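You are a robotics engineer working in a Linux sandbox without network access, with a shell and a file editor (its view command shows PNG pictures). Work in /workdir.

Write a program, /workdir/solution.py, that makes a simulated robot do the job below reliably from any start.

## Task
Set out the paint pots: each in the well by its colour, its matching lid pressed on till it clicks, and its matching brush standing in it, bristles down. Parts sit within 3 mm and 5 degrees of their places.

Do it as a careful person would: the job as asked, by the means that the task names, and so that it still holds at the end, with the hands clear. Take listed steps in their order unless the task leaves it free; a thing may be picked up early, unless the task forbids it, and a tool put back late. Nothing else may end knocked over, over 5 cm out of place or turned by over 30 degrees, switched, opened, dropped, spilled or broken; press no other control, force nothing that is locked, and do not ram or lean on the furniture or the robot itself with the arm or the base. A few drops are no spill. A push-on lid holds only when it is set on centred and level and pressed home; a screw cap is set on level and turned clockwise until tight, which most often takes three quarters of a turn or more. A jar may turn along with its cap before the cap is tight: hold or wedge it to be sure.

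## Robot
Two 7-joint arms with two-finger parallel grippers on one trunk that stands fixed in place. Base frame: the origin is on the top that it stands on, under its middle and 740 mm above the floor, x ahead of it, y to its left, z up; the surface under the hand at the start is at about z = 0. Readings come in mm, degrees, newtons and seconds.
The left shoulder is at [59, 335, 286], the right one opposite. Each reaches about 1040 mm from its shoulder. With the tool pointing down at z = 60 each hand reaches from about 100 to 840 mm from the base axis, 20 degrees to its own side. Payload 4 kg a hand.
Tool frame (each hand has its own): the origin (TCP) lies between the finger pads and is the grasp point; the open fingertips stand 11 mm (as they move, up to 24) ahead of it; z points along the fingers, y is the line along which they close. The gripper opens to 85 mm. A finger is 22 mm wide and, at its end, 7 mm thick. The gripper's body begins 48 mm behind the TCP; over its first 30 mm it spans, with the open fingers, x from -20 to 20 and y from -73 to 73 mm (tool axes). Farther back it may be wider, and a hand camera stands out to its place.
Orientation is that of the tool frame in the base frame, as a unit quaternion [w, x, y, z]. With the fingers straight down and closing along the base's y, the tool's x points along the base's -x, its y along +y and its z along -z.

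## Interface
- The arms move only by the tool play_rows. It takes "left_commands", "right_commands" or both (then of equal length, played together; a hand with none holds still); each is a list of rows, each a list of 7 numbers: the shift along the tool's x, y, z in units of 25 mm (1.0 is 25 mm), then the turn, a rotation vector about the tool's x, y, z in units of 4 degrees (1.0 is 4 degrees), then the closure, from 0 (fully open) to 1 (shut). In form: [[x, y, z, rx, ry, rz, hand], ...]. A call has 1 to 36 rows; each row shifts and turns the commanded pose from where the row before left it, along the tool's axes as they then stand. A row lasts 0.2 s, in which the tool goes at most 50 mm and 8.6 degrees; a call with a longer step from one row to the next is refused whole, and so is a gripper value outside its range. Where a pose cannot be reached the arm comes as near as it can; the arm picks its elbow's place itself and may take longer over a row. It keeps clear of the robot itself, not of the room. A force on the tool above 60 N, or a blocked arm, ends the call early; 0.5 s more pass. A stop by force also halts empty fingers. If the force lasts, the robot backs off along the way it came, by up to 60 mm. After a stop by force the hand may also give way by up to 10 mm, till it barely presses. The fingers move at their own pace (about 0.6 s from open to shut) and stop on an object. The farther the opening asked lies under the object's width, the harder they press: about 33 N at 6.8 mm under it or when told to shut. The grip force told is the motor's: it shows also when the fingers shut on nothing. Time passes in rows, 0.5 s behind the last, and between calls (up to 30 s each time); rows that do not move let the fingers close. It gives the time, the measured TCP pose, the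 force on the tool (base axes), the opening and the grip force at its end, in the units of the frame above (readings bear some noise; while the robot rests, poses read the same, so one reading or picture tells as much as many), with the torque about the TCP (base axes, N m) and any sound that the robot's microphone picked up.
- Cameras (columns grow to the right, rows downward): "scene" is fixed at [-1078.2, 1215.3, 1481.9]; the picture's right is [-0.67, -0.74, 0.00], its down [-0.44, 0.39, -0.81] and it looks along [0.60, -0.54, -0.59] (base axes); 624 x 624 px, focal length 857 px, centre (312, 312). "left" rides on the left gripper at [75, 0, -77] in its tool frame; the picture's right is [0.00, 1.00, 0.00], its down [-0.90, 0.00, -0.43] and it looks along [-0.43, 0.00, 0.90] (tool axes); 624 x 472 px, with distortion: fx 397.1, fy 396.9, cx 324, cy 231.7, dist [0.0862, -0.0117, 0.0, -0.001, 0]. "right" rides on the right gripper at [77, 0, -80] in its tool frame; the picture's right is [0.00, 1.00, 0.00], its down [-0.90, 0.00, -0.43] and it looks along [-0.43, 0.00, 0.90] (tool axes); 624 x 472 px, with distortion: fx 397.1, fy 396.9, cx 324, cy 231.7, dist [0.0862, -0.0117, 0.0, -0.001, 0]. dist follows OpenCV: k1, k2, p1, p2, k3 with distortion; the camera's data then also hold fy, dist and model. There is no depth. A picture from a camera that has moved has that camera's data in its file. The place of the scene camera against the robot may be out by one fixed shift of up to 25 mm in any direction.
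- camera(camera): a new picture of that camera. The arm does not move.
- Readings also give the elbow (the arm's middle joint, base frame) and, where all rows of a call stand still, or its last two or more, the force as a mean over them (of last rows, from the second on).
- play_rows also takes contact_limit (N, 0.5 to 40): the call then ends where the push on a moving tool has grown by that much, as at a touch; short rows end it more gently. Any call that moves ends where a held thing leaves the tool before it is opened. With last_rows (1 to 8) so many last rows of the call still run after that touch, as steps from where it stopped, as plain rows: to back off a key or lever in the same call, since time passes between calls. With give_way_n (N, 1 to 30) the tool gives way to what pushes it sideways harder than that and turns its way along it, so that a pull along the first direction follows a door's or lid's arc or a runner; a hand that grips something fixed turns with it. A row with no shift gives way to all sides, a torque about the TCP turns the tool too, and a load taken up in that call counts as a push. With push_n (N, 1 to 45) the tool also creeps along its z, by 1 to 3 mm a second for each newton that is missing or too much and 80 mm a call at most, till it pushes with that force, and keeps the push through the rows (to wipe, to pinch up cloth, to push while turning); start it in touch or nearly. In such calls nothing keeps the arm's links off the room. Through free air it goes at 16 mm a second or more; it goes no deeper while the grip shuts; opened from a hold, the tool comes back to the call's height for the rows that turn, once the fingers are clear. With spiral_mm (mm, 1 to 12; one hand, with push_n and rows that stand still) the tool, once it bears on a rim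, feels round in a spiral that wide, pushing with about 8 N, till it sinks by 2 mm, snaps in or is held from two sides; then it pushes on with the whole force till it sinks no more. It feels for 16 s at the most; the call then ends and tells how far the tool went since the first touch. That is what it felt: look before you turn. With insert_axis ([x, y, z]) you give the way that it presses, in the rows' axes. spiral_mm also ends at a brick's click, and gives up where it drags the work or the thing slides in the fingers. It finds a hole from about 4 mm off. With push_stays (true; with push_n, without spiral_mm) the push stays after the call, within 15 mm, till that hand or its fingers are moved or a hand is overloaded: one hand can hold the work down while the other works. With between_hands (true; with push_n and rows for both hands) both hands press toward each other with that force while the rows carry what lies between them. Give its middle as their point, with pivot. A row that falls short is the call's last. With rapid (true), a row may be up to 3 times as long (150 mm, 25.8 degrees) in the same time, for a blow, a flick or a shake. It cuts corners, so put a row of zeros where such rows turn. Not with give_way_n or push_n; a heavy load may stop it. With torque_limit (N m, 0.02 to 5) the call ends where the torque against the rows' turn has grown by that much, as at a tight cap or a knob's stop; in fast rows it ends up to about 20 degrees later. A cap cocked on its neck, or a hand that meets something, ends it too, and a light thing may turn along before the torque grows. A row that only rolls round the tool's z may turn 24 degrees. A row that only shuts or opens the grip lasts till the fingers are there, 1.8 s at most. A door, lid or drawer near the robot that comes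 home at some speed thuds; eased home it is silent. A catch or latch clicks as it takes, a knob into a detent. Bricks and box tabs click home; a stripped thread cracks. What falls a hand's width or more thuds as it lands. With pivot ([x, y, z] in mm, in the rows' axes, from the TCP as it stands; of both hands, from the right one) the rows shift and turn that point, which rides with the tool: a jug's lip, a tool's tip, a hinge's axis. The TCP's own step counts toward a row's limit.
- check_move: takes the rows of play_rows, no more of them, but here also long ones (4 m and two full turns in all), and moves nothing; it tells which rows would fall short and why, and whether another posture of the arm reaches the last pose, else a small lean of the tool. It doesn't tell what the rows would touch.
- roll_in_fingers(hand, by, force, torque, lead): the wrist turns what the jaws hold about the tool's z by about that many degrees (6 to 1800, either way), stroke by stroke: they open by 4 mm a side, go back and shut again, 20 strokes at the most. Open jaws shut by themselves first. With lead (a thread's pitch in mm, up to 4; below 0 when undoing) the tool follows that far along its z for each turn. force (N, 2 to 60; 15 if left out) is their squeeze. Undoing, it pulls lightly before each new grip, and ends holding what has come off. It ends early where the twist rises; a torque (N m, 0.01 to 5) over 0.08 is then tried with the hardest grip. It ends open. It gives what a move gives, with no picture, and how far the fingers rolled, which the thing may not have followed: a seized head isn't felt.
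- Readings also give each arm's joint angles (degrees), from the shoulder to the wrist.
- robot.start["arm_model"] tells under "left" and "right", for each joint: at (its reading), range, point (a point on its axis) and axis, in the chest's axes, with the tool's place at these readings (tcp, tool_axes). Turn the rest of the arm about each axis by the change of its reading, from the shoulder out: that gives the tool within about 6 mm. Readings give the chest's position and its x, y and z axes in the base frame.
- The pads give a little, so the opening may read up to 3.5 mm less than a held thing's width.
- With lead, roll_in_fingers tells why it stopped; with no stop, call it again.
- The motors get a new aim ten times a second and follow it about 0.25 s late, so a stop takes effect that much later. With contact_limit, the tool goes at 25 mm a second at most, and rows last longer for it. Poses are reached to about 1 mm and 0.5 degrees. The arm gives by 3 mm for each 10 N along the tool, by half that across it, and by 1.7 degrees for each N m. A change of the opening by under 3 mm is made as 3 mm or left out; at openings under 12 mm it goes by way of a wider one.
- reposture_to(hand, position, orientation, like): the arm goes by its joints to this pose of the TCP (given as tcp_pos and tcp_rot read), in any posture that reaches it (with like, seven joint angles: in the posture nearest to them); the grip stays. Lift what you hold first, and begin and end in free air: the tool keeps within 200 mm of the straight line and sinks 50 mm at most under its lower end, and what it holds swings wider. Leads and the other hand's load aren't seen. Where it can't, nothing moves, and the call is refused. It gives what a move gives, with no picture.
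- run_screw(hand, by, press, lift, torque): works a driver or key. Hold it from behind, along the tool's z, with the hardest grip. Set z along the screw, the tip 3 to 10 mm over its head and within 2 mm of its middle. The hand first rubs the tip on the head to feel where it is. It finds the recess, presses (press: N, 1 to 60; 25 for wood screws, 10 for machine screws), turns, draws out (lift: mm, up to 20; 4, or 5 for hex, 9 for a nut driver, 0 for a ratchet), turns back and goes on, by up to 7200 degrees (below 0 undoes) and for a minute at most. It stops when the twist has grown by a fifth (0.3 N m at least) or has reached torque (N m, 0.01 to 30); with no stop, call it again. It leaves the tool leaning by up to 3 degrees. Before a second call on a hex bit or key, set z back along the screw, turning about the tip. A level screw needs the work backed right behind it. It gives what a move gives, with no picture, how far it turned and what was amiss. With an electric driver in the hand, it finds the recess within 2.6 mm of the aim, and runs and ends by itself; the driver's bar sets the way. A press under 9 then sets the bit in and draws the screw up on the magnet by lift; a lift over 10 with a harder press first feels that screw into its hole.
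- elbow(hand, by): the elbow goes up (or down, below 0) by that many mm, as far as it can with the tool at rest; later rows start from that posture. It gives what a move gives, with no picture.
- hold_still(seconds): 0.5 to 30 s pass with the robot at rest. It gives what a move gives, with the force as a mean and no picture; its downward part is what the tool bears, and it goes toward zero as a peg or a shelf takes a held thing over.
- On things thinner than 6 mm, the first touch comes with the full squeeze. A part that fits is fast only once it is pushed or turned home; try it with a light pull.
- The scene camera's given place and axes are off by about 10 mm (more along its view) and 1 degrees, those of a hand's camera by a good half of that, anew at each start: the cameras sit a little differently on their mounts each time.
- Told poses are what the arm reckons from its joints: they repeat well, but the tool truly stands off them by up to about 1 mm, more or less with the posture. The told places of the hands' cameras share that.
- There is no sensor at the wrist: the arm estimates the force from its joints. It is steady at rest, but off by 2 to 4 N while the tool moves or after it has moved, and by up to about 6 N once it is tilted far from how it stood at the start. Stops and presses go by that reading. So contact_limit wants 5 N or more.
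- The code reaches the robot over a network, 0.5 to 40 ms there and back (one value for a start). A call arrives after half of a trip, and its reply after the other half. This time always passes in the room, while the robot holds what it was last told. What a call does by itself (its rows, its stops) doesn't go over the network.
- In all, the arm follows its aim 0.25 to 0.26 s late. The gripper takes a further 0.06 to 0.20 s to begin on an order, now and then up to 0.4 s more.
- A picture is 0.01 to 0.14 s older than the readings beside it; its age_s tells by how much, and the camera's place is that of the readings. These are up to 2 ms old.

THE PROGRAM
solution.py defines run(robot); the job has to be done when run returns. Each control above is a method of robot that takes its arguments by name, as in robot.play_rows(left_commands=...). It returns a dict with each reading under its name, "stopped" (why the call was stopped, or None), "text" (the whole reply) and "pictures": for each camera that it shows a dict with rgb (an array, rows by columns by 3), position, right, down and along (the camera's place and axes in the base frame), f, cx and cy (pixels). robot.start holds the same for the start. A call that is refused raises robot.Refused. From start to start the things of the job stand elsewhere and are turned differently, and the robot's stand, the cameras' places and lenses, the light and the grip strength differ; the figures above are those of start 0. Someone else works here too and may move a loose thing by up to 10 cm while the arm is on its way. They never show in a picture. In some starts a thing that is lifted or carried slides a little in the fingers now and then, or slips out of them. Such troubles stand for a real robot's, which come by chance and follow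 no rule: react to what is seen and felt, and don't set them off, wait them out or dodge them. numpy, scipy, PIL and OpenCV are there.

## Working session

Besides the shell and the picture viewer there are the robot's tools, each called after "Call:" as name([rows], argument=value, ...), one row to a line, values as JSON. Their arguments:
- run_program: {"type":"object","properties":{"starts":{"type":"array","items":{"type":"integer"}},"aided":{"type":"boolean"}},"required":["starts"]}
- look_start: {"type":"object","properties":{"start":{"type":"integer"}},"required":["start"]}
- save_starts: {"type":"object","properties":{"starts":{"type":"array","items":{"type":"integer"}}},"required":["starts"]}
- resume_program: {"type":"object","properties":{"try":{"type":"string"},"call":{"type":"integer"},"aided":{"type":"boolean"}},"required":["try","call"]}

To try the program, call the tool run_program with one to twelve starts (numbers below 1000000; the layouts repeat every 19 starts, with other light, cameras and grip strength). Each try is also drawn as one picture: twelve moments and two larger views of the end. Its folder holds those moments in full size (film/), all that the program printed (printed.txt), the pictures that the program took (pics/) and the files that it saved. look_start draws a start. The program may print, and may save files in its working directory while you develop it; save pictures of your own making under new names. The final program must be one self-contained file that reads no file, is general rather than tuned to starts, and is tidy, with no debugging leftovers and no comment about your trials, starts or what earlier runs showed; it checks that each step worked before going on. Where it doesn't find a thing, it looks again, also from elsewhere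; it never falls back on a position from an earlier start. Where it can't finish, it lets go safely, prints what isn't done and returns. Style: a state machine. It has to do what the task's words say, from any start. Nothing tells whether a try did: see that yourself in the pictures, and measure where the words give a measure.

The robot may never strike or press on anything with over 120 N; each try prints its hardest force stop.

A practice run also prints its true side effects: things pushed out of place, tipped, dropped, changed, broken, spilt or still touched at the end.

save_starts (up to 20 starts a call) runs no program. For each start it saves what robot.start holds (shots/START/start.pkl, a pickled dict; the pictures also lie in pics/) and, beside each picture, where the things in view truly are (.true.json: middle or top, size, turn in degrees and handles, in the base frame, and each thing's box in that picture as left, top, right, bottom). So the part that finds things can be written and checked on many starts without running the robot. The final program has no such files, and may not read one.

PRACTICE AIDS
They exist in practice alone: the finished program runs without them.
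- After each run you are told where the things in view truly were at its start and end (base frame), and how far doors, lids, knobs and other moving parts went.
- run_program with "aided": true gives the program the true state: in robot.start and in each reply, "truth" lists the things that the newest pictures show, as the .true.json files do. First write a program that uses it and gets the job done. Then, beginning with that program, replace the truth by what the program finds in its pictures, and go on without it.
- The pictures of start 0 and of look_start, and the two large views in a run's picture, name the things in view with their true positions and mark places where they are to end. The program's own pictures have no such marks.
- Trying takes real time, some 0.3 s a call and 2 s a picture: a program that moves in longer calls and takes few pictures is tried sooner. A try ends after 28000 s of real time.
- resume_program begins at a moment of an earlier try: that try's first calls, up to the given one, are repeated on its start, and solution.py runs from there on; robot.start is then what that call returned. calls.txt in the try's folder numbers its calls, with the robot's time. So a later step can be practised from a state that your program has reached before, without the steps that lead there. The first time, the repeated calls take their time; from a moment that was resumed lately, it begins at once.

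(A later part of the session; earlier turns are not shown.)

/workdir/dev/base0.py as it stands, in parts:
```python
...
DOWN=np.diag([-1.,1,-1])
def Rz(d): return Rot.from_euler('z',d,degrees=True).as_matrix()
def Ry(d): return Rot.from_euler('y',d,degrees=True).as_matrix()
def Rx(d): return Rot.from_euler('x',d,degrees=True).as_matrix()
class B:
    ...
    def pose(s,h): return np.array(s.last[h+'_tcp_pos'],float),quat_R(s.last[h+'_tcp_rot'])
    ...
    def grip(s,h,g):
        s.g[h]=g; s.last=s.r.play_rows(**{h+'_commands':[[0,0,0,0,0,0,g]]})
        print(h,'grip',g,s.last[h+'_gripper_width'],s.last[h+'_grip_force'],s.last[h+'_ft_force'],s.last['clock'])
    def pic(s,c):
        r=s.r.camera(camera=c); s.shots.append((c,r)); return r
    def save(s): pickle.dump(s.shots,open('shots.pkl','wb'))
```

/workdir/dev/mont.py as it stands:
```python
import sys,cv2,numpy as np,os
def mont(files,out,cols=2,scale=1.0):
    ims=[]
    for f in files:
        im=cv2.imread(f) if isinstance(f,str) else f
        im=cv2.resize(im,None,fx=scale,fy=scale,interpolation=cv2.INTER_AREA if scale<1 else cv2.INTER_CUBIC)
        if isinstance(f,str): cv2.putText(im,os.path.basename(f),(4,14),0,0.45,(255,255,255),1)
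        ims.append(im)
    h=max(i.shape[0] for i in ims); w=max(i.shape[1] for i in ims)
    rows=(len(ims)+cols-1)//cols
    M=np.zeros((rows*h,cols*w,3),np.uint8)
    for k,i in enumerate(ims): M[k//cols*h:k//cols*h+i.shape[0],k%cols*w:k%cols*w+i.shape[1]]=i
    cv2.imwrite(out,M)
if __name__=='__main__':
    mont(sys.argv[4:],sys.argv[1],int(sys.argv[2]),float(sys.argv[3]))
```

View /workdir/v/a.png

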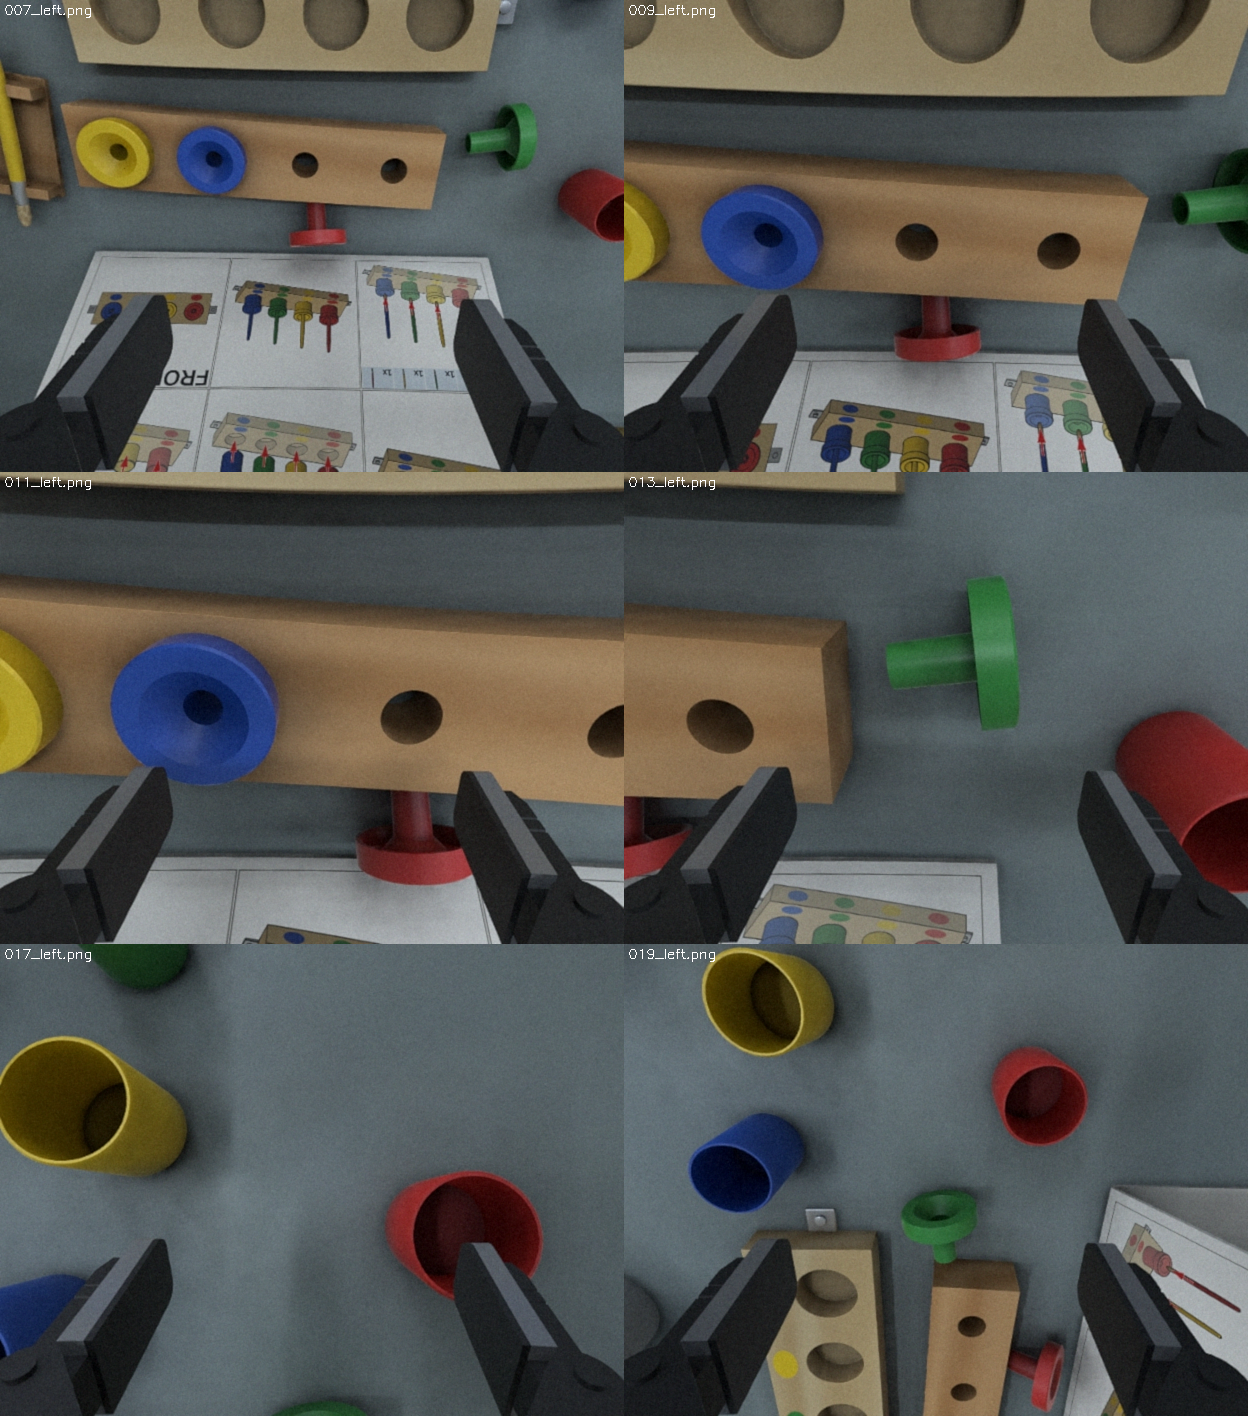

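View /workdir/v/b.png

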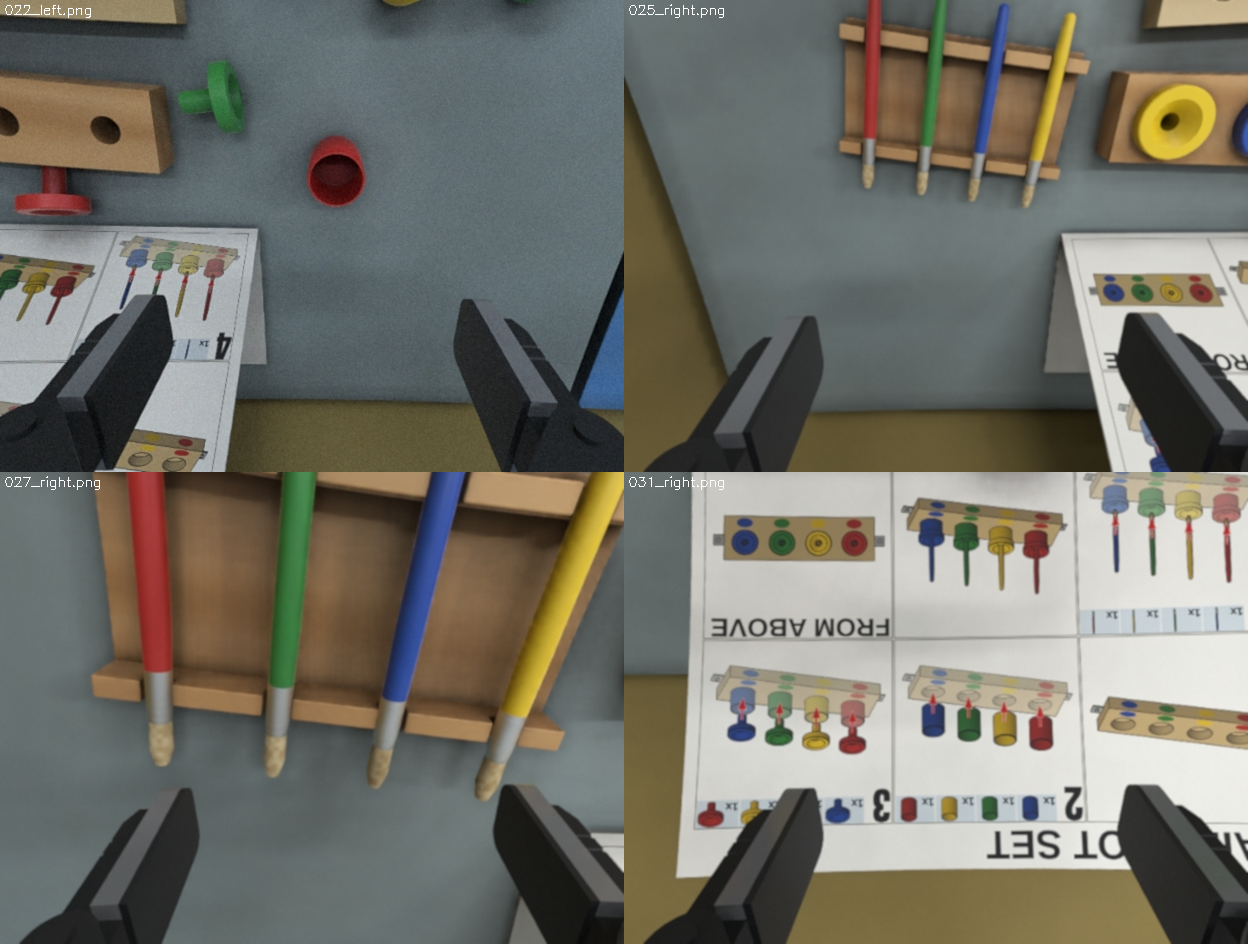

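Call:
save_starts(starts=[19,20,21,22,23,24,25,26,27,28,29,30,31,32,33,34,35,36,37,38])

```text
shots/19: start.pkl, pics/000_scene.true.json, pics/000_right.true.json, pics/000_left.true.json
shots/20: start.pkl, pics/000_scene.true.json, pics/000_right.true.json, pics/000_left.true.json
shots/21: start.pkl, pics/000_scene.true.json, pics/000_right.true.json, pics/000_left.true.json
shots/22: start.pkl, pics/000_scene.true.json, pics/000_right.true.json, pics/000_left.true.json
shots/23: start.pkl, pics/000_scene.true.json, pics/000_right.true.json, pics/000_left.true.json
shots/24: start.pkl, pics/000_scene.true.json, pics/000_right.true.json, pics/000_left.true.json
shots/25: start.pkl, pics/000_scene.true.json, pics/000_right.true.json, pics/000_left.true.json
shots/26: start.pkl, pics/000_scene.true.json, pics/000_right.true.json, pics/000_left.true.json
shots/27: start.pkl, pics/000_scene.true.json, pics/000_right.true.json, pics/000_left.true.json
shots/28: start.pkl, pics/000_scene.true.json, pics/000_right.true.json, pics/000_left.true.json
shots/29: start.pkl, pics/000_scene.true.json, pics/000_right.true.json, pics/000_left.true.json
shots/30: start.pkl, pics/000_scene.true.json, pics/000_right.true.json, pics/000_left.true.json
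shots/31: start.pkl, pics/000_scene.true.json, pics/000_right.true.json, pics/000_left.true.json
shots/32: start.pkl, pics/000_scene.true.json, pics/000_right.true.json, pics/000_left.true.json
shots/33: start.pkl, pics/000_scene.true.json, pics/000_right.true.json, pics/000_left.true.json
shots/34: start.pkl, pics/000_scene.true.json, pics/000_right.true.json, pics/000_left.true.json
shots/35: start.pkl, pics/000_scene.true.json, pics/000_right.true.json, pics/000_left.true.json
shots/36: start.pkl, pics/000_scene.true.json, pics/000_right.true.json, pics/000_left.true.json
shots/37: start.pkl, pics/000_scene.true.json, pics/000_right.true.json, pics/000_left.true.json
shots/38: start.pkl, pics/000_scene.true.json, pics/000_right.true.json, pics/000_left.true.json
```

```bash
cd /workdir; python3 -c "
import json,pickle,numpy as np
def L(s):
    th={}
    for c in ['scene','left','right']:
        for t in json.load(open(f'shots/{s}/pics/000_{c}.true.json'))['things']: th[t['name']]=t
    return th,pickle.load(open(f'shots/{s}/start.pkl','rb'))
for s in range(19,39):
    a,da=L(s); b,db=L(s%19)
    print(s,[(n,a[n]['centre'],b[n]['centre']) for n in a if n in b and np.abs(np.array(a[n]['centre'])-b[n]['centre']).max()>2], da['left_tcp_pos'],db['left_tcp_pos'],da['pictures']['scene']['position'],da['pictures']['scene']['f'],da['pictures']['left']['f'],da['pictures']['left']['dist'],da['pictures']['left']['rgb'].shape,da['pictures']['right']['f'], da['left_joint angles'],da['right_joint angles'])
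"
```

```text
19 [] [450.9, 89.8, 253.0] [431.9, 157.6, 323.6] [-489.8  760.   961.7] 832.4 397.1 [ 0.0862 -0.0117  0.     -0.001   0.    ] (472, 624, 3) 397.1 [11.9, 26.1, -29.6, 86.7, 13.3, 70.7, 136.6] [-30.2, 29.3, -67.4, 80.3, 26.9, 87.8, 144.5]
20 [] [444.1, 121.2, 272.8] [536.1, 91.0, 267.6] [-79.9 438.8 901. ] 629.3 397.1 [ 0.0862 -0.0117  0.     -0.001   0.    ] (472, 624, 3) 397.1 [7.1, 22.3, -30.7, 88.6, 11.7, 72.3, 140.6] [34.6, 25.5, 57.8, 94.9, -22.5, 72.1, -152.2]
21 [] [418.1, 190.0, 292.5] [407.1, 213.5, 319.3] [-108.1  437.1  872. ] 592.1 397.1 [ 0.0862 -0.0117  0.     -0.001   0.    ] (472, 624, 3) 397.1 [-4.7, 14.5, -32.8, 95.1, 8.1, 72.9, 150.3] [-25.2, 33.1, -65.5, 83.2, 30.2, 82.7, 139.5]
22 [] [456.7, 295.6, 288.8] [481.6, 251.8, 249.0] [-528.  1480.4 1504.1] 857.2 397.1 [ 0.0862 -0.0117  0.     -0.001   0.    ] (472, 624, 3) 397.1 [132.1, -47.4, 80.0, 95.9, 46.6, 93.4, 126.7] [0.7, 20.2, -38.7, 80.9, 12.6, 83.2, 140.8]
23 [] [542.4, -30.1, 321.6] [375.2, -28.2, 247.4] [-150.9  308.9  894.3] 579.0 397.1 [ 0.0862 -0.0117  0.     -0.001   0.    ] (472, 624, 3) 397.1 [33.7, 44.1, -9.1, 38.6, 6.4, 97.7, 140.6] [-6.5, 13.7, 32.6, 87.5, -7.4, 81.0, -140.5]
24 [] [538.7, 68.8, 283.8] [449.9, 94.9, 261.9] [-594.6 1136.3  956.1] 857.2 397.1 [ 0.0862 -0.0117  0.     -0.001   0.    ] (472, 624, 3) 397.1 [18.7, 35.3, -19.3, 63.4, 11.0, 83.0, 144.1] [119.9, -30.0, 73.7, 98.6, 28.7, 90.5, 131.8]
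25 [] [542.0, -36.8, 350.6] [376.3, -18.3, 247.7] [-202.7 1674.3 1281.5] 857.2 397.1 [ 0.0862 -0.0117  0.     -0.001   0.    ] (472, 624, 3) 397.1 [35.4, 46.2, -6.9, 28.8, 5.2, 105.2, 141.1] [15.3, 17.0, 52.3, 86.1, -13.4, 83.5, -142.6]
26 [] [505.4, 379.3, 333.1] [541.9, 379.6, 287.6] [121.9 736.2 789.2] 573.3 397.1 [ 0.0862 -0.0117  0.     -0.001   0.    ] (472, 624, 3) 397.1 [33.9, 27.7, 66.0, 80.1, -25.0, 88.1, -149.6] [7.2, 24.1, -32.5, 88.7, 13.5, 71.1, 138.2]
27 [] [436.7, 142.7, 352.7] [424.8, 175.5, 262.4] [ -30.8   -1.3 1042.2] 607.7 397.1 [ 0.0862 -0.0117  0.     -0.001   0.    ] (472, 624, 3) 397.1 [5.5, 17.3, -29.2, 79.8, 8.3, 85.1, 145.7] [-14.8, 31.3, -49.2, 85.8, 24.1, 73.9, 143.0]
28 [] [438.4, 139.0, 293.2] [431.9, 157.6, 338.8] [-283.6  697.8 1049.8] 857.2 397.1 [ 0.0862 -0.0117  0.     -0.001   0.    ] (472, 624, 3) 397.1 [6.4, 19.1, -28.0, 88.4, 9.2, 74.8, 144.6] [-31.9, 33.5, -72.6, 84.5, 31.9, 85.1, 139.4]
29 [] [430.3, 332.9, 296.8] [453.8, 299.6, 314.8] [-620.2  944.1 1327.8] 857.2 397.1 [ 0.0862 -0.0117  0.     -0.001   0.    ] (472, 624, 3) 397.1 [121.9, -43.7, 77.7, 99.5, 42.6, 91.4, 132.5] [11.9, 26.2, -30.0, 86.3, 13.6, 71.0, 136.2]
30 [] [540.1, -59.4, 317.8] [543.0, -23.4, 343.8] [-103.1  293.9  813. ] 604.1 397.1 [ 0.0862 -0.0117  0.     -0.001   0.    ] (472, 624, 3) 397.1 [34.8, 48.0, -15.5, 32.4, 11.7, 100.4, 136.8] [-13.1, 28.0, 28.6, 82.4, -13.7, 73.0, -137.2]
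31 [] [535.0, 354.3, 265.1] [477.9, 341.3, 352.9] [ 79.1 728.3 806.2] 598.6 397.1 [ 0.0862 -0.0117  0.     -0.001   0.    ] (472, 624, 3) 397.1 [32.9, 33.2, 60.8, 84.2, -29.1, 79.5, -150.9] [9.2, 23.9, -30.5, 87.2, 12.5, 72.3, 138.6]
32 [] [539.3, 69.0, 329.7] [542.9, 24.4, 341.2] [-171.4 -585.2  845.1] 500.3 397.1 [ 0.0862 -0.0117  0.     -0.001   0.    ] (472, 624, 3) 397.1 [15.5, 36.1, -28.4, 55.5, 16.2, 91.8, 141.2] [12.8, 31.4, 49.5, 84.1, -24.1, 75.6, -141.4]
33 [] [405.9, 216.0, 331.8] [424.0, 177.2, 321.1] [-158.7  519.7  826.7] 675.5 397.1 [ 0.0862 -0.0117  0.     -0.001   0.    ] (472, 624, 3) 397.1 [-37.8, 28.0, -85.2, 92.0, 27.9, 86.1, 131.0] [-6.2, 19.0, -44.1, 83.4, 13.2, 82.8, 142.0]
34 [] [543.3, 5.9, 289.0] [372.8, -50.9, 328.8] [-118.5  389.   856. ] 647.1 397.1 [ 0.0862 -0.0117  0.     -0.001   0.    ] (472, 624, 3) 397.1 [27.1, 40.6, -15.8, 52.2, 10.2, 88.3, 140.5] [-13.3, 18.1, 28.0, 81.0, -8.5, 83.0, -138.9]
35 [] [493.4, 227.4, 250.1] [413.7, 200.8, 344.3] [-41.8 501.6 925.6] 604.9 397.1 [ 0.0862 -0.0117  0.     -0.001   0.    ] (472, 624, 3) 397.1 [-17.3, 28.6, -46.8, 89.4, 21.6, 71.4, 147.0] [8.4, 19.9, -29.4, 79.3, 9.7, 83.1, 142.5]
36 [] [410.0, 209.4, 346.1] [422.0, 182.7, 307.2] [104.1 692.  786.1] 689.1 397.1 [ 0.0862 -0.0117  0.     -0.001   0.    ] (472, 624, 3) 397.1 [-11.4, 10.8, -36.8, 89.5, 6.5, 81.7, 154.2] [5.8, 24.0, -33.8, 89.2, 13.8, 71.0, 138.1]
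37 [] [428.6, 166.4, 283.6] [429.9, 162.7, 316.5] [-225.4  622.6 1169.6] 844.1 397.1 [ 0.0862 -0.0117  0.     -0.001   0.    ] (472, 624, 3) 397.1 [-7.0, 19.3, -41.8, 93.0, 13.3, 72.8, 142.8] [-28.1, 30.8, -66.3, 82.1, 28.1, 85.0, 142.5]
38 [] [441.0, 128.1, 311.7] [431.9, 157.6, 323.6] [-289.4  394.7  881. ] 588.3 397.1 [ 0.0862 -0.0117  0.     -0.001   0.    ] (472, 624, 3) 397.1 [6.7, 19.9, -30.0, 84.2, 10.0, 78.6, 142.9] [-37.7, 31.8, -65.0, 87.3, 29.1, 79.4, 150.5]
```

```bash
cd /workdir; cat > dev/kin0.py <<'EOF'
def skew(a): return np.array([[0,-a[2],a[1]],[a[2],0,-a[0]],[-a[1],a[0],0.]])
class Kin:
    def __init__(s,start,h):
        m=start['arm_model'][h]; C=np.array(start['chest axes']).T; c=np.array(start['chest position'])
        s.at=np.array(m['at']); s.lim=np.array(m['range']); s.P=np.array(m['point'])@C.T+c
        s.A=np.array(m['axis'])@C.T; s.A/=np.linalg.norm(s.A,axis=1)[:,None]
        s.tcp=C@np.array(m['tcp'])+c; s.R=C@np.array(m['tool_axes']).T
        s.K=[skew(a) for a in s.A]
    def fk(s,q):
        R=np.eye(3);t=np.zeros(3);P=[];A=[]
        for i in range(7):
            P.append(R@s.P[i]+t);A.append(R@s.A[i])
            a=np.radians(q[i]-s.at[i]);Ri=np.eye(3)+np.sin(a)*s.K[i]+(1-np.cos(a))*s.K[i]@s.K[i]
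            t=t+R@(s.P[i]-Ri@s.P[i]);R=R@Ri
        return R@s.tcp+t,R@s.R,np.array(P),np.array(A)
    def ik(s,p,R,q,n=100):
        q=np.array(q,float)
        for _ in range(n):
            t,Rt,P,A=s.fk(q)
            e=np.r_[(p-t)/300,Rot.from_matrix(R@Rt.T).as_rotvec()]
            if np.abs(e).max()<1e-4: return q
            J=np.vstack([np.cross(A,t-P).T/300,A.T])
            d=np.degrees(J.T@np.linalg.solve(J@J.T+1e-3*np.eye(6),e))
            q=np.clip(q+d*min(1,15/np.abs(d).max()),s.lim[:,0],s.lim[:,1])
        return None
EOF
cat > dev/t1.py <<'EOF'
exec(open('dev/base0.py').read()); exec(open('dev/kin0.py').read())
np.set_printoptions(precision=2,suppress=True,linewidth=150)
for s in (0,1,22):
  st=pickle.load(open(f'shots/{s}/start.pkl','rb'))
  for h in ('left','right'):
    k=Kin(st,h); t,R,P,A=k.fk(np.zeros(7)); print(s,h,t,'\n',R,'\n',np.c_[P,A])
EOF
python3 dev/t1.py | head -80
```

```text
0 left [  60.32  328.61 1330.52] 
 [[-1. -0.  0.]
 [ 0. -1. -0.]
 [ 0. -0.  1.]] 
 [[  60.07  329.99  157.5     0.      0.     -1.  ]
 [  60.11  335.36  285.8     0.      1.      0.  ]
 [  60.1   341.78  496.19    0.      0.      1.  ]
 [  60.11  335.38  706.6     0.      1.      0.  ]
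 [  60.16  328.98  915.08    0.     -0.      1.  ]
 [  60.18  328.81 1021.02    0.      1.      0.  ]
 [  60.26  328.59 1188.52    0.     -0.      1.  ]]
0 right [  59.96 -328.74 1330.43] 
 [[-1. -0.  0.]
 [ 0. -1. -0.]
 [ 0. -0.  1.]] 
 [[  59.93 -330.01  157.5     0.      0.      1.  ]
 [  59.88 -335.37  285.8     0.      1.      0.  ]
 [  59.88 -341.82  496.23    0.      0.     -1.  ]
 [  59.94 -335.39  706.62    0.      1.      0.  ]
 [  59.95 -329.07  915.09    0.     -0.     -1.  ]
 [  59.92 -328.85 1020.93    0.      1.     -0.  ]
 [  59.92 -328.69 1188.43   -0.      0.     -1.  ]]
1 left [  60.17  328.54 1330.41] 
 [[-1. -0.  0.]
 [ 0. -1.  0.]
 [ 0.  0.  1.]] 
 [[  60.07  329.89  157.4     0.      0.     -1.  ]
 [  60.03  335.28  285.7     0.      1.      0.  ]
 [  60.06  341.66  496.2     0.      0.      1.  ]
 [  60.06  335.28  706.54    0.      1.     -0.  ]
 [  60.11  328.87  914.93    0.     -0.      1.  ]
 [  60.06  328.74 1020.91    0.      1.     -0.  ]
 [  60.15  328.53 1188.41    0.      0.      1.  ]]
1 right [  60.12 -328.85 1330.47] 
 [[-1. -0.  0.]
 [ 0. -1. -0.]
 [ 0. -0.  1.]] 
 [[  59.93 -330.11  157.4     0.      0.      1.  ]
 [  59.91 -335.44  285.7     0.      1.      0.  ]
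 [  59.89 -341.8   496.12   -0.     -0.     -1.  ]
 [  59.91 -335.46  706.49    0.      1.      0.  ]
 [  59.92 -329.07  914.96   -0.      0.     -1.  ]
 [  59.98 -328.91 1020.97    0.      1.      0.  ]
 [  60.1  -328.8  1188.37   -0.      0.     -1.  ]]
22 left [  60.12  328.8  1330.57] 
 [[-1. -0. -0.]
 [ 0. -1.  0.]
 [-0.  0.  1.]] 
 [[  60.17  330.19  157.7     0.      0.     -1.  ]
 [  60.15  335.57  286.      0.      1.      0.  ]
 [  60.18  341.91  496.39    0.      0.      1.  ]
 [  60.2   335.51  706.73    0.      1.     -0.  ]
 [  60.09  329.17  915.19   -0.      0.      1.  ]
 [  60.09  329.   1021.07    0.      1.     -0.  ]
 [  60.12  328.79 1188.57   -0.      0.      1.  ]]
22 right [  60.18 -328.42 1330.66] 
 [[-1. -0. -0.]
 [ 0. -1. -0.]
 [-0. -0.  1.]] 
 [[  60.03 -329.81  157.7     0.      0.      1.  ]
 [  60.07 -335.21  286.      0.      1.      0.  ]
 [  60.07 -341.51  496.43   -0.     -0.     -1.  ]
 [  60.05 -335.16  706.78    0.      1.      0.  ]
 [  60.05 -328.81  915.18    0.      0.     -1.  ]
 [  60.05 -328.62 1021.16    0.      1.      0.  ]
 [  60.14 -328.43 1188.56    0.      0.     -1.  ]]
```

```bash
cd /workdir; cat > dev/kin1.py <<'EOF'
def tool_R(yaw,tilt=0,roll=0):
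    """yaw 0: camera on -x side. tilt>0: camera side goes up (fingers point to the camera's side)."""
    return Rz(yaw)@Ry(tilt)@DOWN@Rx(roll)
def srs(h,p,R,swivel=0,flip=False):
    sg=1 if h=='left' else -1
    S=np.array([60,330*sg,286.]);L1,L2,L3=420.8,314.4,309.5
    W=p-L3*R[:,2]; d=W-S; D=np.linalg.norm(d)
    c=(D*D-L1*L1-L2*L2)/(2*L1*L2)
    if abs(c)>1: return None
    q4=np.degrees(np.arccos(c)); u=d/D
    up=np.array([0,0,1.])-u*u[2]; up/=np.linalg.norm(up)
    up=Rot.from_rotvec(u*np.radians(swivel)).apply(up)
    a=(L1*L1-L2*L2+D*D)/(2*D); E=S+a*u+np.sqrt(L1*L1-a*a)*up
    z=(E-S)/L1; y=np.cross(z,W-E); y/=np.linalg.norm(y)
    M=np.c_[np.cross(y,z),y,z]
    def zyz(M,fl):
        a,b,c=np.arctan2(M[1,2],M[0,2]),np.arccos(np.clip(M[2,2],-1,1)),np.arctan2(M[2,1],-M[2,0])
        a,b,c=np.degrees([a,b,c])
        if fl: a,b,c=a+180,-b,c+180
        return (a+180)%360-180,b,(c+180)%360-180
    A=zyz(M,False)
    if abs(A[2])>90: A=zyz(M,True)
    Bq=zyz((M@Ry(q4)).T@R@np.diag([-1.,-1,1]),flip)
    return np.array([-sg*A[0],A[1],sg*A[2],q4,sg*Bq[0],Bq[1],sg*Bq[2]])
def R_quat(R):
    q=Rot.from_matrix(R).as_quat(); return [float(q[3]),float(q[0]),float(q[1]),float(q[2])]
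def rp(b,h,p,R,sw=0):
    p=np.array(p,float); q=srs(h,p,R,sw)
    try:
        b.last=b.r.reposture_to(hand=h,position=[float(v) for v in p],orientation=R_quat(R),like=[float(v) for v in q])
    except b.r.Refused as e:
        print('REFUSED',h,p,np.round(q),e); return False
    p1,R1=b.pose(h)
    print(h,'rp',p,'err',np.round(p1-p,1),np.round(np.degrees(Rot.from_matrix(R1@R.T).as_rotvec()),2),b.last['stopped'],'like',np.round(q),'q',b.last[h+'_joint angles'],'t',b.last['clock'])
    return True
def view(target,yaw,tilt,dist):
    R=tool_R(yaw,tilt); ax=R@np.array([-0.25,0,0.968]); c=np.array(target)-dist*ax
    return c-R@np.array([75,0,-77.]),R
EOF
cat > dev/p2.py <<'EOF'
def run(robot):
    b=B(robot)
    T=np.array([325,0,35.])
    for h,o,sg in (('left','right',1),('right','left',-1)):
        rp(b,o,[300,-sg*520,350],tool_R(-sg*90))
        for tg,yaw,tilt,dist in [(T,0,0,380),(T,-40,0,380),(T,-90,0,380),(T,-140,0,400),(T,-180,0,380),(T+[0,80,0],0,0,230),(T+[0,-80,0],0,0,230),(T+[0,40,0],-90,-30,300),(T+[0,40,0],-180,-15,260),(T+[0,-40,0],-180,-15,260),(T,0,-15,300),(T+[120,0,0],0,0,260)]:
            tg=np.array(tg)*[1,sg,1]
            if rp(b,h,*view(tg,yaw*sg,tilt,dist)): b.pic(h)
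        rp(b,h,[330,sg*100,350],tool_R(0))
    rp(b,'right',[400,-400,400],tool_R(-90))
    # mast, walls
    for tg,yaw,tilt,dist in [([0,0,50],-160,30,450),([0,0,300],-160,70,450)]:
        if rp(b,'left',*view(tg,yaw+180,tilt*1.0,dist)): b.pic('left')
    rp(b,'left',[350,450,400],tool_R(90))
    for tg,yaw,tilt,dist in [([500,-600,0],-40,0,600),([200,-700,0],-100,0,600)]:
        if rp(b,'right',*view(tg,yaw,tilt,dist)): b.pic('right')
    # gripper of the right hand seen by the left
    for yaw in (0,-90):
        rp(b,'right',[350,-150,300],tool_R(yaw))
        if rp(b,'left',*view([350,-150,380],-90,-60,480)): b.pic('left')
        b.grip('right',0.8); b.pic('left'); b.grip('right',0)
    b.pic('scene')
    b.save()
EOF
cat dev/base0.py dev/kin1.py dev/p2.py > solution.py; python3 - <<'EOF'
exec(open('/workdir/dev/base0.py').read()); exec(open('/workdir/dev/kin0.py').read());exec(open('/workdir/dev/kin1.py').read())
st=pickle.load(open('/workdir/shots/0/start.pkl','rb'))
for h in ('left','right'):
    k=Kin(st,h)
    for p,R in [view([325,0,35],-40,-10,300),view([0,0,50],20,30,450),view([0,0,300],20,70,450),view([350,-150,380],-90,-60,480)]:
        q=srs(h,p,R,10); 
        if q is not None: t,Rt,_,_=k.fk(q); print(h,p.round(),q.round(),(t-p).round(1),np.abs(Rt-R).max().round(3))
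EOF
```

```text
left [297.  24. 245.] [ 93.  11.  46. 111.  -8.  52. 176.] [ 2.1 -9.4 -2. ] 0.0
left [138.  50. 379.] [120.   7.  82. 100. -32.  97. 124.] [  2.2 -16.2  -1.6] 0.0
left [305. 111. 458.] [ 22.  33.  16.  72. -47. 138. 140.] [ 2.6 -1.9 -2. ] 0.0
left [350. 208. 535.] [ 46.   6.  81.  92. -60. 118. -68.] [15.8 -2.5 -1.3] 0.0
right [297.  24. 245.] [ 47.  22. -23.  94.  19.  70.  64.] [-3.5 -3.5  1.7] 0.0
right [138.  50. 379.] [ 51.  25. -19.  70. -15. 106. 128.] [-2.9 -2.7  1.7] 0.0
```

```bash
cd /workdir; python3 - <<'EOF'
import re
s=open('dev/p2.py').read()
s=s.replace("[([0,0,50],-160,30,450),([0,0,300],-160,70,450)]","[([0,0,50],-130,-20,400),([0,0,200],-110,-45,420)]").replace("yaw+180,tilt*1.0","yaw,tilt")
s=s.replace("[350,-150,300]","[450,-200,300]").replace("view([350,-150,380],-90,-60,480)","view([450,-200,380],-70,-65,400)").replace("for yaw in (0,-90):","for yaw in (20,-70):")
open('dev/p2.py','w').write(s)
exec(open('/workdir/dev/base0.py').read()); exec(open('/workdir/dev/kin1.py').read())
for p,R in [view([0,0,50],-130,-20,400),view([0,0,200],-110,-45,420),view([450,-200,380],-70,-65,400)]: print(p.round(),srs('left',p,R))
for p,R in [view([500,-600,0],-40,0,600),view([200,-700,0],-100,0,600)]: print(p.round(),srs('right',p,R))
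EOF
cat dev/base0.py dev/kin1.py dev/p2.py > solution.py
```

```text
[ 83.  99. 333.] [  58.60050603  -18.4283578     0.          119.69839351  -19.80249261
   73.10390776 -103.73051595]
[ 87. 239. 412.] [-48.37413307 -22.02997037   0.         120.33372947 -18.15705848
 123.25191911 -25.85410556]
[350.  74. 488.] [ -2.26836979 -15.36146952   0.         118.69891006 -68.07031953
  68.52647532 -84.83152291]
[ 443. -552.  504.] [-30.10407851  22.3013785   -0.          41.66785819  -0.
 116.03076331 170.10407851]
[ 213. -626.  504.] [-6.26733222e+01  5.20244261e+00  5.68434189e-14  6.46612909e+01
 -0.00000000e+00  1.10136266e+02  1.42673322e+02]
```

```bash
cd /workdir; sed -i 's/\[(\[0,0,50\],-130,-20,400),(\[0,0,200\],-110,-45,420)\]/[([0,0,50],-150,-15,480)]/' dev/p2.py; cat dev/base0.py dev/kin1.py dev/p2.py > solution.py
```

```text
(no output)
```

Call:
run_program(starts=[16])

```text
start 16: the program ran to its end; ended at 223 s after 73 calls; force stops 0; side effects: none; picture: runs/004_start16/film.png
truly, at the start (base frame, mm): red paint pot middle [371.0, 304.0, 30.0], turned 144.0 degrees; red chubby brush middle [361.0, -411.0, 24.0], turned -122.0 degrees; yellow paint pot middle [224.0, 459.0, 30.0], turned 59.0 degrees; yellow chubby brush middle [440.0, -283.0, 24.0], turned -122.0 degrees; green paint pot middle [328.0, 425.0, 30.0], turned -81.0 degrees; green chubby brush middle [388.0, -368.0, 24.0], turned -122.0 degrees; blue paint pot middle [235.0, 240.0, 30.0], turned -43.0 degrees; blue chubby brush middle [413.0, -327.0, 24.0], turned -122.0 degrees; red funnel lid middle [444.0, 36.0, 29.0], turned -82.0 degrees; yellow funnel lid middle [465.0, -123.0, 29.0], turned -82.0 degrees; green funnel lid middle [434.0,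 115.0, 29.0], turned -82.0 degrees; blue funnel lid middle [455.0, -43.0, 29.0], turned -82.0 degrees; lid block middle [450.0, -4.0, 19.0], turned -82.0 degrees; leaflet middle [649.0, -18.0, 133.0], turned -86.0 degrees; brush rest middle [400.0, -347.0, 13.0], turned -122.0 degrees
truly, at the end (base frame, mm): red paint pot middle [371.0, 304.0, 30.0], turned 144.0 degrees; red chubby brush middle [361.0, -411.0, 24.0], turned -122.0 degrees; yellow paint pot middle [224.0, 459.0, 30.0], turned 59.0 degrees; yellow chubby brush middle [440.0, -283.0, 24.0], turned -122.0 degrees; green paint pot middle [328.0, 425.0, 30.0], turned -81.0 degrees; green chubby brush middle [388.0, -368.0, 24.0], turned -122.0 degrees; blue paint pot middle [235.0, 240.0, 30.0], turned -43.0 degrees; blue chubby brush middle [413.0, -327.0, 24.0], turned -122.0 degrees; red funnel lid middle [444.0, 36.0, 29.0], turned -82.0 degrees; yellow funnel lid middle [465.0, -123.0, 29.0], turned -82.0 degrees; green funnel lid middle [434.0, 115.0, 29.0], turned -82.0 degrees; blue funnel lid middle [455.0, -43.0, 29.0], turned -82.0 degrees; brush rest middle [400.0, -347.0, 13.0], turned -122.0 degrees; leaflet middle [649.0, -18.0, 133.0], turned -86.0 degrees; lid block middle [450.0, -4.0, 19.0], turned -82.0 degrees
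.2
right rp [269.76801578  -0.         241.12857133] err [-0.1 -0.6 -0.6] [ 0.08 -0.06  0.24] None like [ 69.  11.  -0. 109.  17.  55. 102.] q [66.9, 11.3, -1.6, 109.1, 17.4, 55.1, 102.3] t 138.2
right rp [455.    -0.   209.68] err [-0.2 -0.3 -0.2] [-0.23  0.    0.23] None like [ 40.  32.  -0.  81.  -0.  67. 140.] q [39.1, 32.5, -1.3, 80.4, 0.9, 67.3, 139.7] t 140.9
right rp [ 330. -100.  350.] err [-0.3 -0.3  0.2] [ 0.    0.   -0.23] None like [ 40.   6.   0.  92.  -0.  82. 140.] q [36.8, 6.0, -3.8, 92.2, 0.4, 81.8, 139.2] t 142.8
right rp [ 400. -400.  400.] err [-0.5 -0.1  0.1] [ 0.16 -0.16 -0.16] None like [-12.   4.  -0.  85.  -0.  91. 102.] q [-6.1, 4.2, 6.7, 85.1, -0.7, 90.6, 102.5] t 145.8
left rp [124.53036268  71.89763841 412.78463027] err [ 0.4  0.  -0.2] [ 0.05 -0.   -0.31] None like [ 58.  -8.   0.  96. -15.  92. -89.] q [54.1, -7.8, -3.4, 96.1, -15.4, 92.3, -87.7] t 157.3
left rp [350. 450. 400.] err [ 0.2 -0.4  0.2] [ 0.16 -0.    0.16] None like [-22.  -0.   0.  90.   0.  90. 112.] q [-0.2, -0.7, 22.1, 90.1, 0.4, 90.5, 112.2] t 168.2
right rp [ 442.54666677 -551.79092927  503.8       ] err [-0.9 13.2 -2.1] [-0.27 -0.75 -2.31] None like [-30.  22.  -0.  42.  -0. 116. 170.] q [-27.7, 20.1, 2.3, 45.5, -1.1, 113.7, 167.2] t 172.3
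right rp [ 213.02361333 -626.13941852  503.8       ] err [217.8  86.5   3.9] [ 5.000e-02 -1.350e+00  5.384e+01] stopped (right hand): the arm was blocked (hand on something outside); the commanded pose is now the measured one like [-63.   5.   0.  65.  -0. 110. 143.] q [-31.2, 19.3, -1.4, 45.5, -0.6, 114.6, 163.4] t 173.6
right rp [ 450. -200.  300.] err [ 0.6 -0.1  0. ] [-0.23 -0.04  0.28] None like [  18.   15.   -0.   90.   -0.   75. -178.] q [27.5, 14.8, 12.0, 90.6, -2.9, 74.9, -174.9] t 191.4
left rp [350.23199498  74.11034099 488.43849012] err [-0.1 -0.   0.1] [ 0.16 -0.28 -0.01] None like [ -2. -15.   0. 119. -68.  69. -85.] q [-3.7, -15.4, -0.8, 118.7, -68.2, 69.1, -84.3] t 202.0
right grip 0.8 16.8 0.0 [-0.6, 0.4, 0.6] 203.4
right grip 0 85.2 0.1 [-0.5, 0.6, 0.6] 204.8
right rp [ 450. -200.  300.] err [-0.4  0.  -0.3] [-0.04 -0.25 -0.21] None like [18. 15. -0. 90. -0. 75. 92.] q [15.7, 14.8, -3.5, 90.7, 1.1, 74.4, 90.4] t 218.9
left rp [350.23199498  74.11034099 488.43849012] err [-0.1 -0.  -0.1] [ 0.08 -0.22 -0.06] None like [ -2. -15.   0. 119. -68.  69. -85.] q [-3.7, -15.4, -0.8, 118.7, -68.2, 69.1, -84.3] t 219.6
right grip 0.8 16.8 0.0 [-1.1, -0.1, 0.2] 221.2
right grip 0 84.8 0.1 [-1.1, -0.1, 0.2] 222.6
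```

```bash
cd /workdir; head -20 runs/004_start16/printed.txt | cut -c1-260; P=runs/004_start16/pics; ls $P/*.png | xargs -n1 basename | tr '\n' ' '; F=($(ls $P/*.png | tail -n +4)); python3 dev/mont.py v/a.png 4 0.5 ${F[@]:0:24};  python3 dev/mont.py v/b.png 2 1 ${F[@]: -8:4} ${F[@]: -2:2}
```

```text
right rp [ 300. -520.  350.] err [-0.4  0.1  0.1] [-0.16 -0.16 -0.  ] None like [-38.  -1.   0.  99.  -0.  81. 128.] q [-38.4, -0.9, 0.3, 99.4, -0.1, 81.2, 128.7] t 2.7
left rp [305.     0.   325.84] err [-0.3 -0.2 -0.1] [ 0.11 -0.11  0.  ] None like [ 53.  14.   0.  87.   0.  79. 127.] q [54.2, 14.0, 1.1, 86.7, -0.2, 79.2, 126.9] t 5.8
left rp [309.67911114  12.85575219 325.84      ] err [-0.3 -0.2  0.4] [-0.15 -0.07  0.01] None like [ 52.  13.   0.  88.   0.  79. 168.] q [47.2, 13.2, -5.6, 87.9, 1.2, 78.8, 167.1] t 8.6
left rp [325.    20.   325.84] err [-0.2 -0.1 -0.3] [-0.16 -0.16 -0.  ] None like [  49.   14.    0.   87.    0.   79. -139.] q [51.5, 13.4, 2.8, 87.7, -0.6, 78.7, -138.7] t 24.8
left rp [344.15111108  16.06969024 345.2       ] err [-0.2  0.1 -0.2] [ 0.04 -0.11 -0.01] None like [ 48.  15.   0.  81.   0.  83. -88.] q [46.7, 15.3, -1.4, 81.4, 0.5, 83.2, -88.2] t 28.1
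left rp [3.4500000e+02 2.4492936e-15 3.2584000e+02] err [ 0.  -0.3  0.5] [ 0.   -0.11 -0.  ] None like [ 49.  17.   0.  82.   0.  80. -49.] q [47.7, 17.5, -1.9, 81.9, 0.7, 80.6, -49.7] t 30.9
left rp [342.5   80.   180.64] err [-0.3  0.2 -0.7] [-0.11  0.    0.  ] None like [ 42.  18.   0. 110.   0.  52. 138.] q [40.7, 18.1, -0.8, 110.5, 0.3, 51.3, 138.4] t 41.0
left rp [342.5  -80.   180.64] err [ 0.1 -0.3  0.1] [ 0.   -0.11  0.  ] None like [ 55.  32.   0.  87.   0.  61. 125.] q [54.1, 32.1, -2.0, 86.9, 1.3, 61.0, 123.6] t 42.9
left rp [325.         146.7        219.80982117] err [ 0.5  0.1 -0.1] [ 0.  0. -0.] None like [  6.   5.   0. 128. -40.  50. -69.] q [11.0, 5.3, 5.5, 128.5, -40.6, 50.9, -68.0] t 53.3
left rp [360.55125254  40.         206.31611379] err [ 0.2 -0.5 -0. ] [ 0.2   0.06 -0.26] None like [ 37.  29.  -0.  90.  -9.  74. -34.] q [36.0, 29.0, -2.0, 89.4, -8.4, 74.0, -34.3] t 55.8
left rp [360.55125254 -40.         206.31611379] err [-0.1 -0.4 -0.3] [ 0.21  0.06 -0.14] None like [ 44.  35.   0.  78. -11.  78. -41.] q [43.7, 35.3, -0.8, 77.9, -10.1, 77.9, -41.2] t 57.1
left rp [269.76801578   0.         241.12857133] err [ 0.1  0.2 -0.3] [-0.14 -0.06  0.21] None like [ 69.  11.   0. 109.  17.  55. 102.] q [66.6, 11.3, -2.0, 109.0, 17.6, 55.2, 101.8] t 65.1
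left rp [455.     0.   209.68] err [-0.2  0.1 -0.6] [0. 0. 0.] None like [ 40.  32.   0.  81.   0.  67. 140.] q [39.1, 32.4, -1.2, 80.6, 0.8, 67.0, 139.6] t 67.8
left rp [330. 100. 350.] err [-0.3 -0.1  0.3] [-0.11 -0.23  0.  ] None like [ 40.   6.   0.  92.   0.  82. 140.] q [36.8, 5.9, -3.9, 92.3, 0.5, 81.6, 139.2] t 69.8
left rp [300. 520. 350.] err [-0.5  0.1 -0.6] [ 0.24 -0.08  0.32] None like [-38.  -1.   0.  99.   0.  81. 128.] q [-14.9, -1.6, 23.1, 100.2, 0.7, 81.1, 127.6] t 73.8
right rp [305.    -0.   325.84] err [-0.4  0.2  0.1] [-0.34 -0.11  0.11] None like [ 53.  14.  -0.  87.  -0.  79. 127.] q [52.9, 14.2, -0.7, 86.5, 0.4, 79.5, 126.4] t 78.7
right rp [309.67911114 -12.85575219 325.84      ] err [ 0.1  0.6 -0.2] [ 0.15 -0.07 -0.12] None like [ 52.  13.   0.  88.  -0.  79. 168.] q [48.1, 13.1, -4.5, 88.0, 0.9, 78.7, 167.3] t 81.5
right rp [325.   -20.   325.84] err [-0.4  0.3 -0.2] [ 0.24 -0.08 -0.16] None like [  49.   14.   -0.   87.   -0.   79. -139.] q [49.6, 13.5, 0.3, 87.5, -0.1, 78.8, -139.5] t 97.7
right rp [344.15111108 -16.06969024 345.2       ] err [-0.5 -0.2  0. ] [0.19 0.18 0.01] None like [ 48.  15.   0.  81.  -0.  83. -88.] q [47.2, 15.3, -0.4, 81.5, -0.2, 83.2, -87.5] t 101.0
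right rp [ 3.4500000e+02 -2.4492936e-15  3.2584000e+02] err [ 0.4 -0.1 -0.1] [-0.11  0.   -0.11] None like [ 49.  17.  -0.  82.  -0.  80. -49.] q [48.2, 17.5, -1.1, 82.0, 0.4, 80.6, -49.5] t 103.8
000_left.png 000_right.png 000_scene.png 004_left.png 006_left.png 009_left.png 011_left.png 014_left.png 017_left.png 019_left.png 022_left.png 024_left.png 026_left.png 029_left.png 031_left.png 036_right.png 039_right.png 042_right.png 044_right.png 047_right.png 050_right.png 052_right.png 055_right.png 057_right.png 059_right.png 062_right.png 064_right.png 070_left.png 074_right.png 076_right.png 081_left.png 083_left.png 088_left.png 090_left.png 092_scene.png 
```

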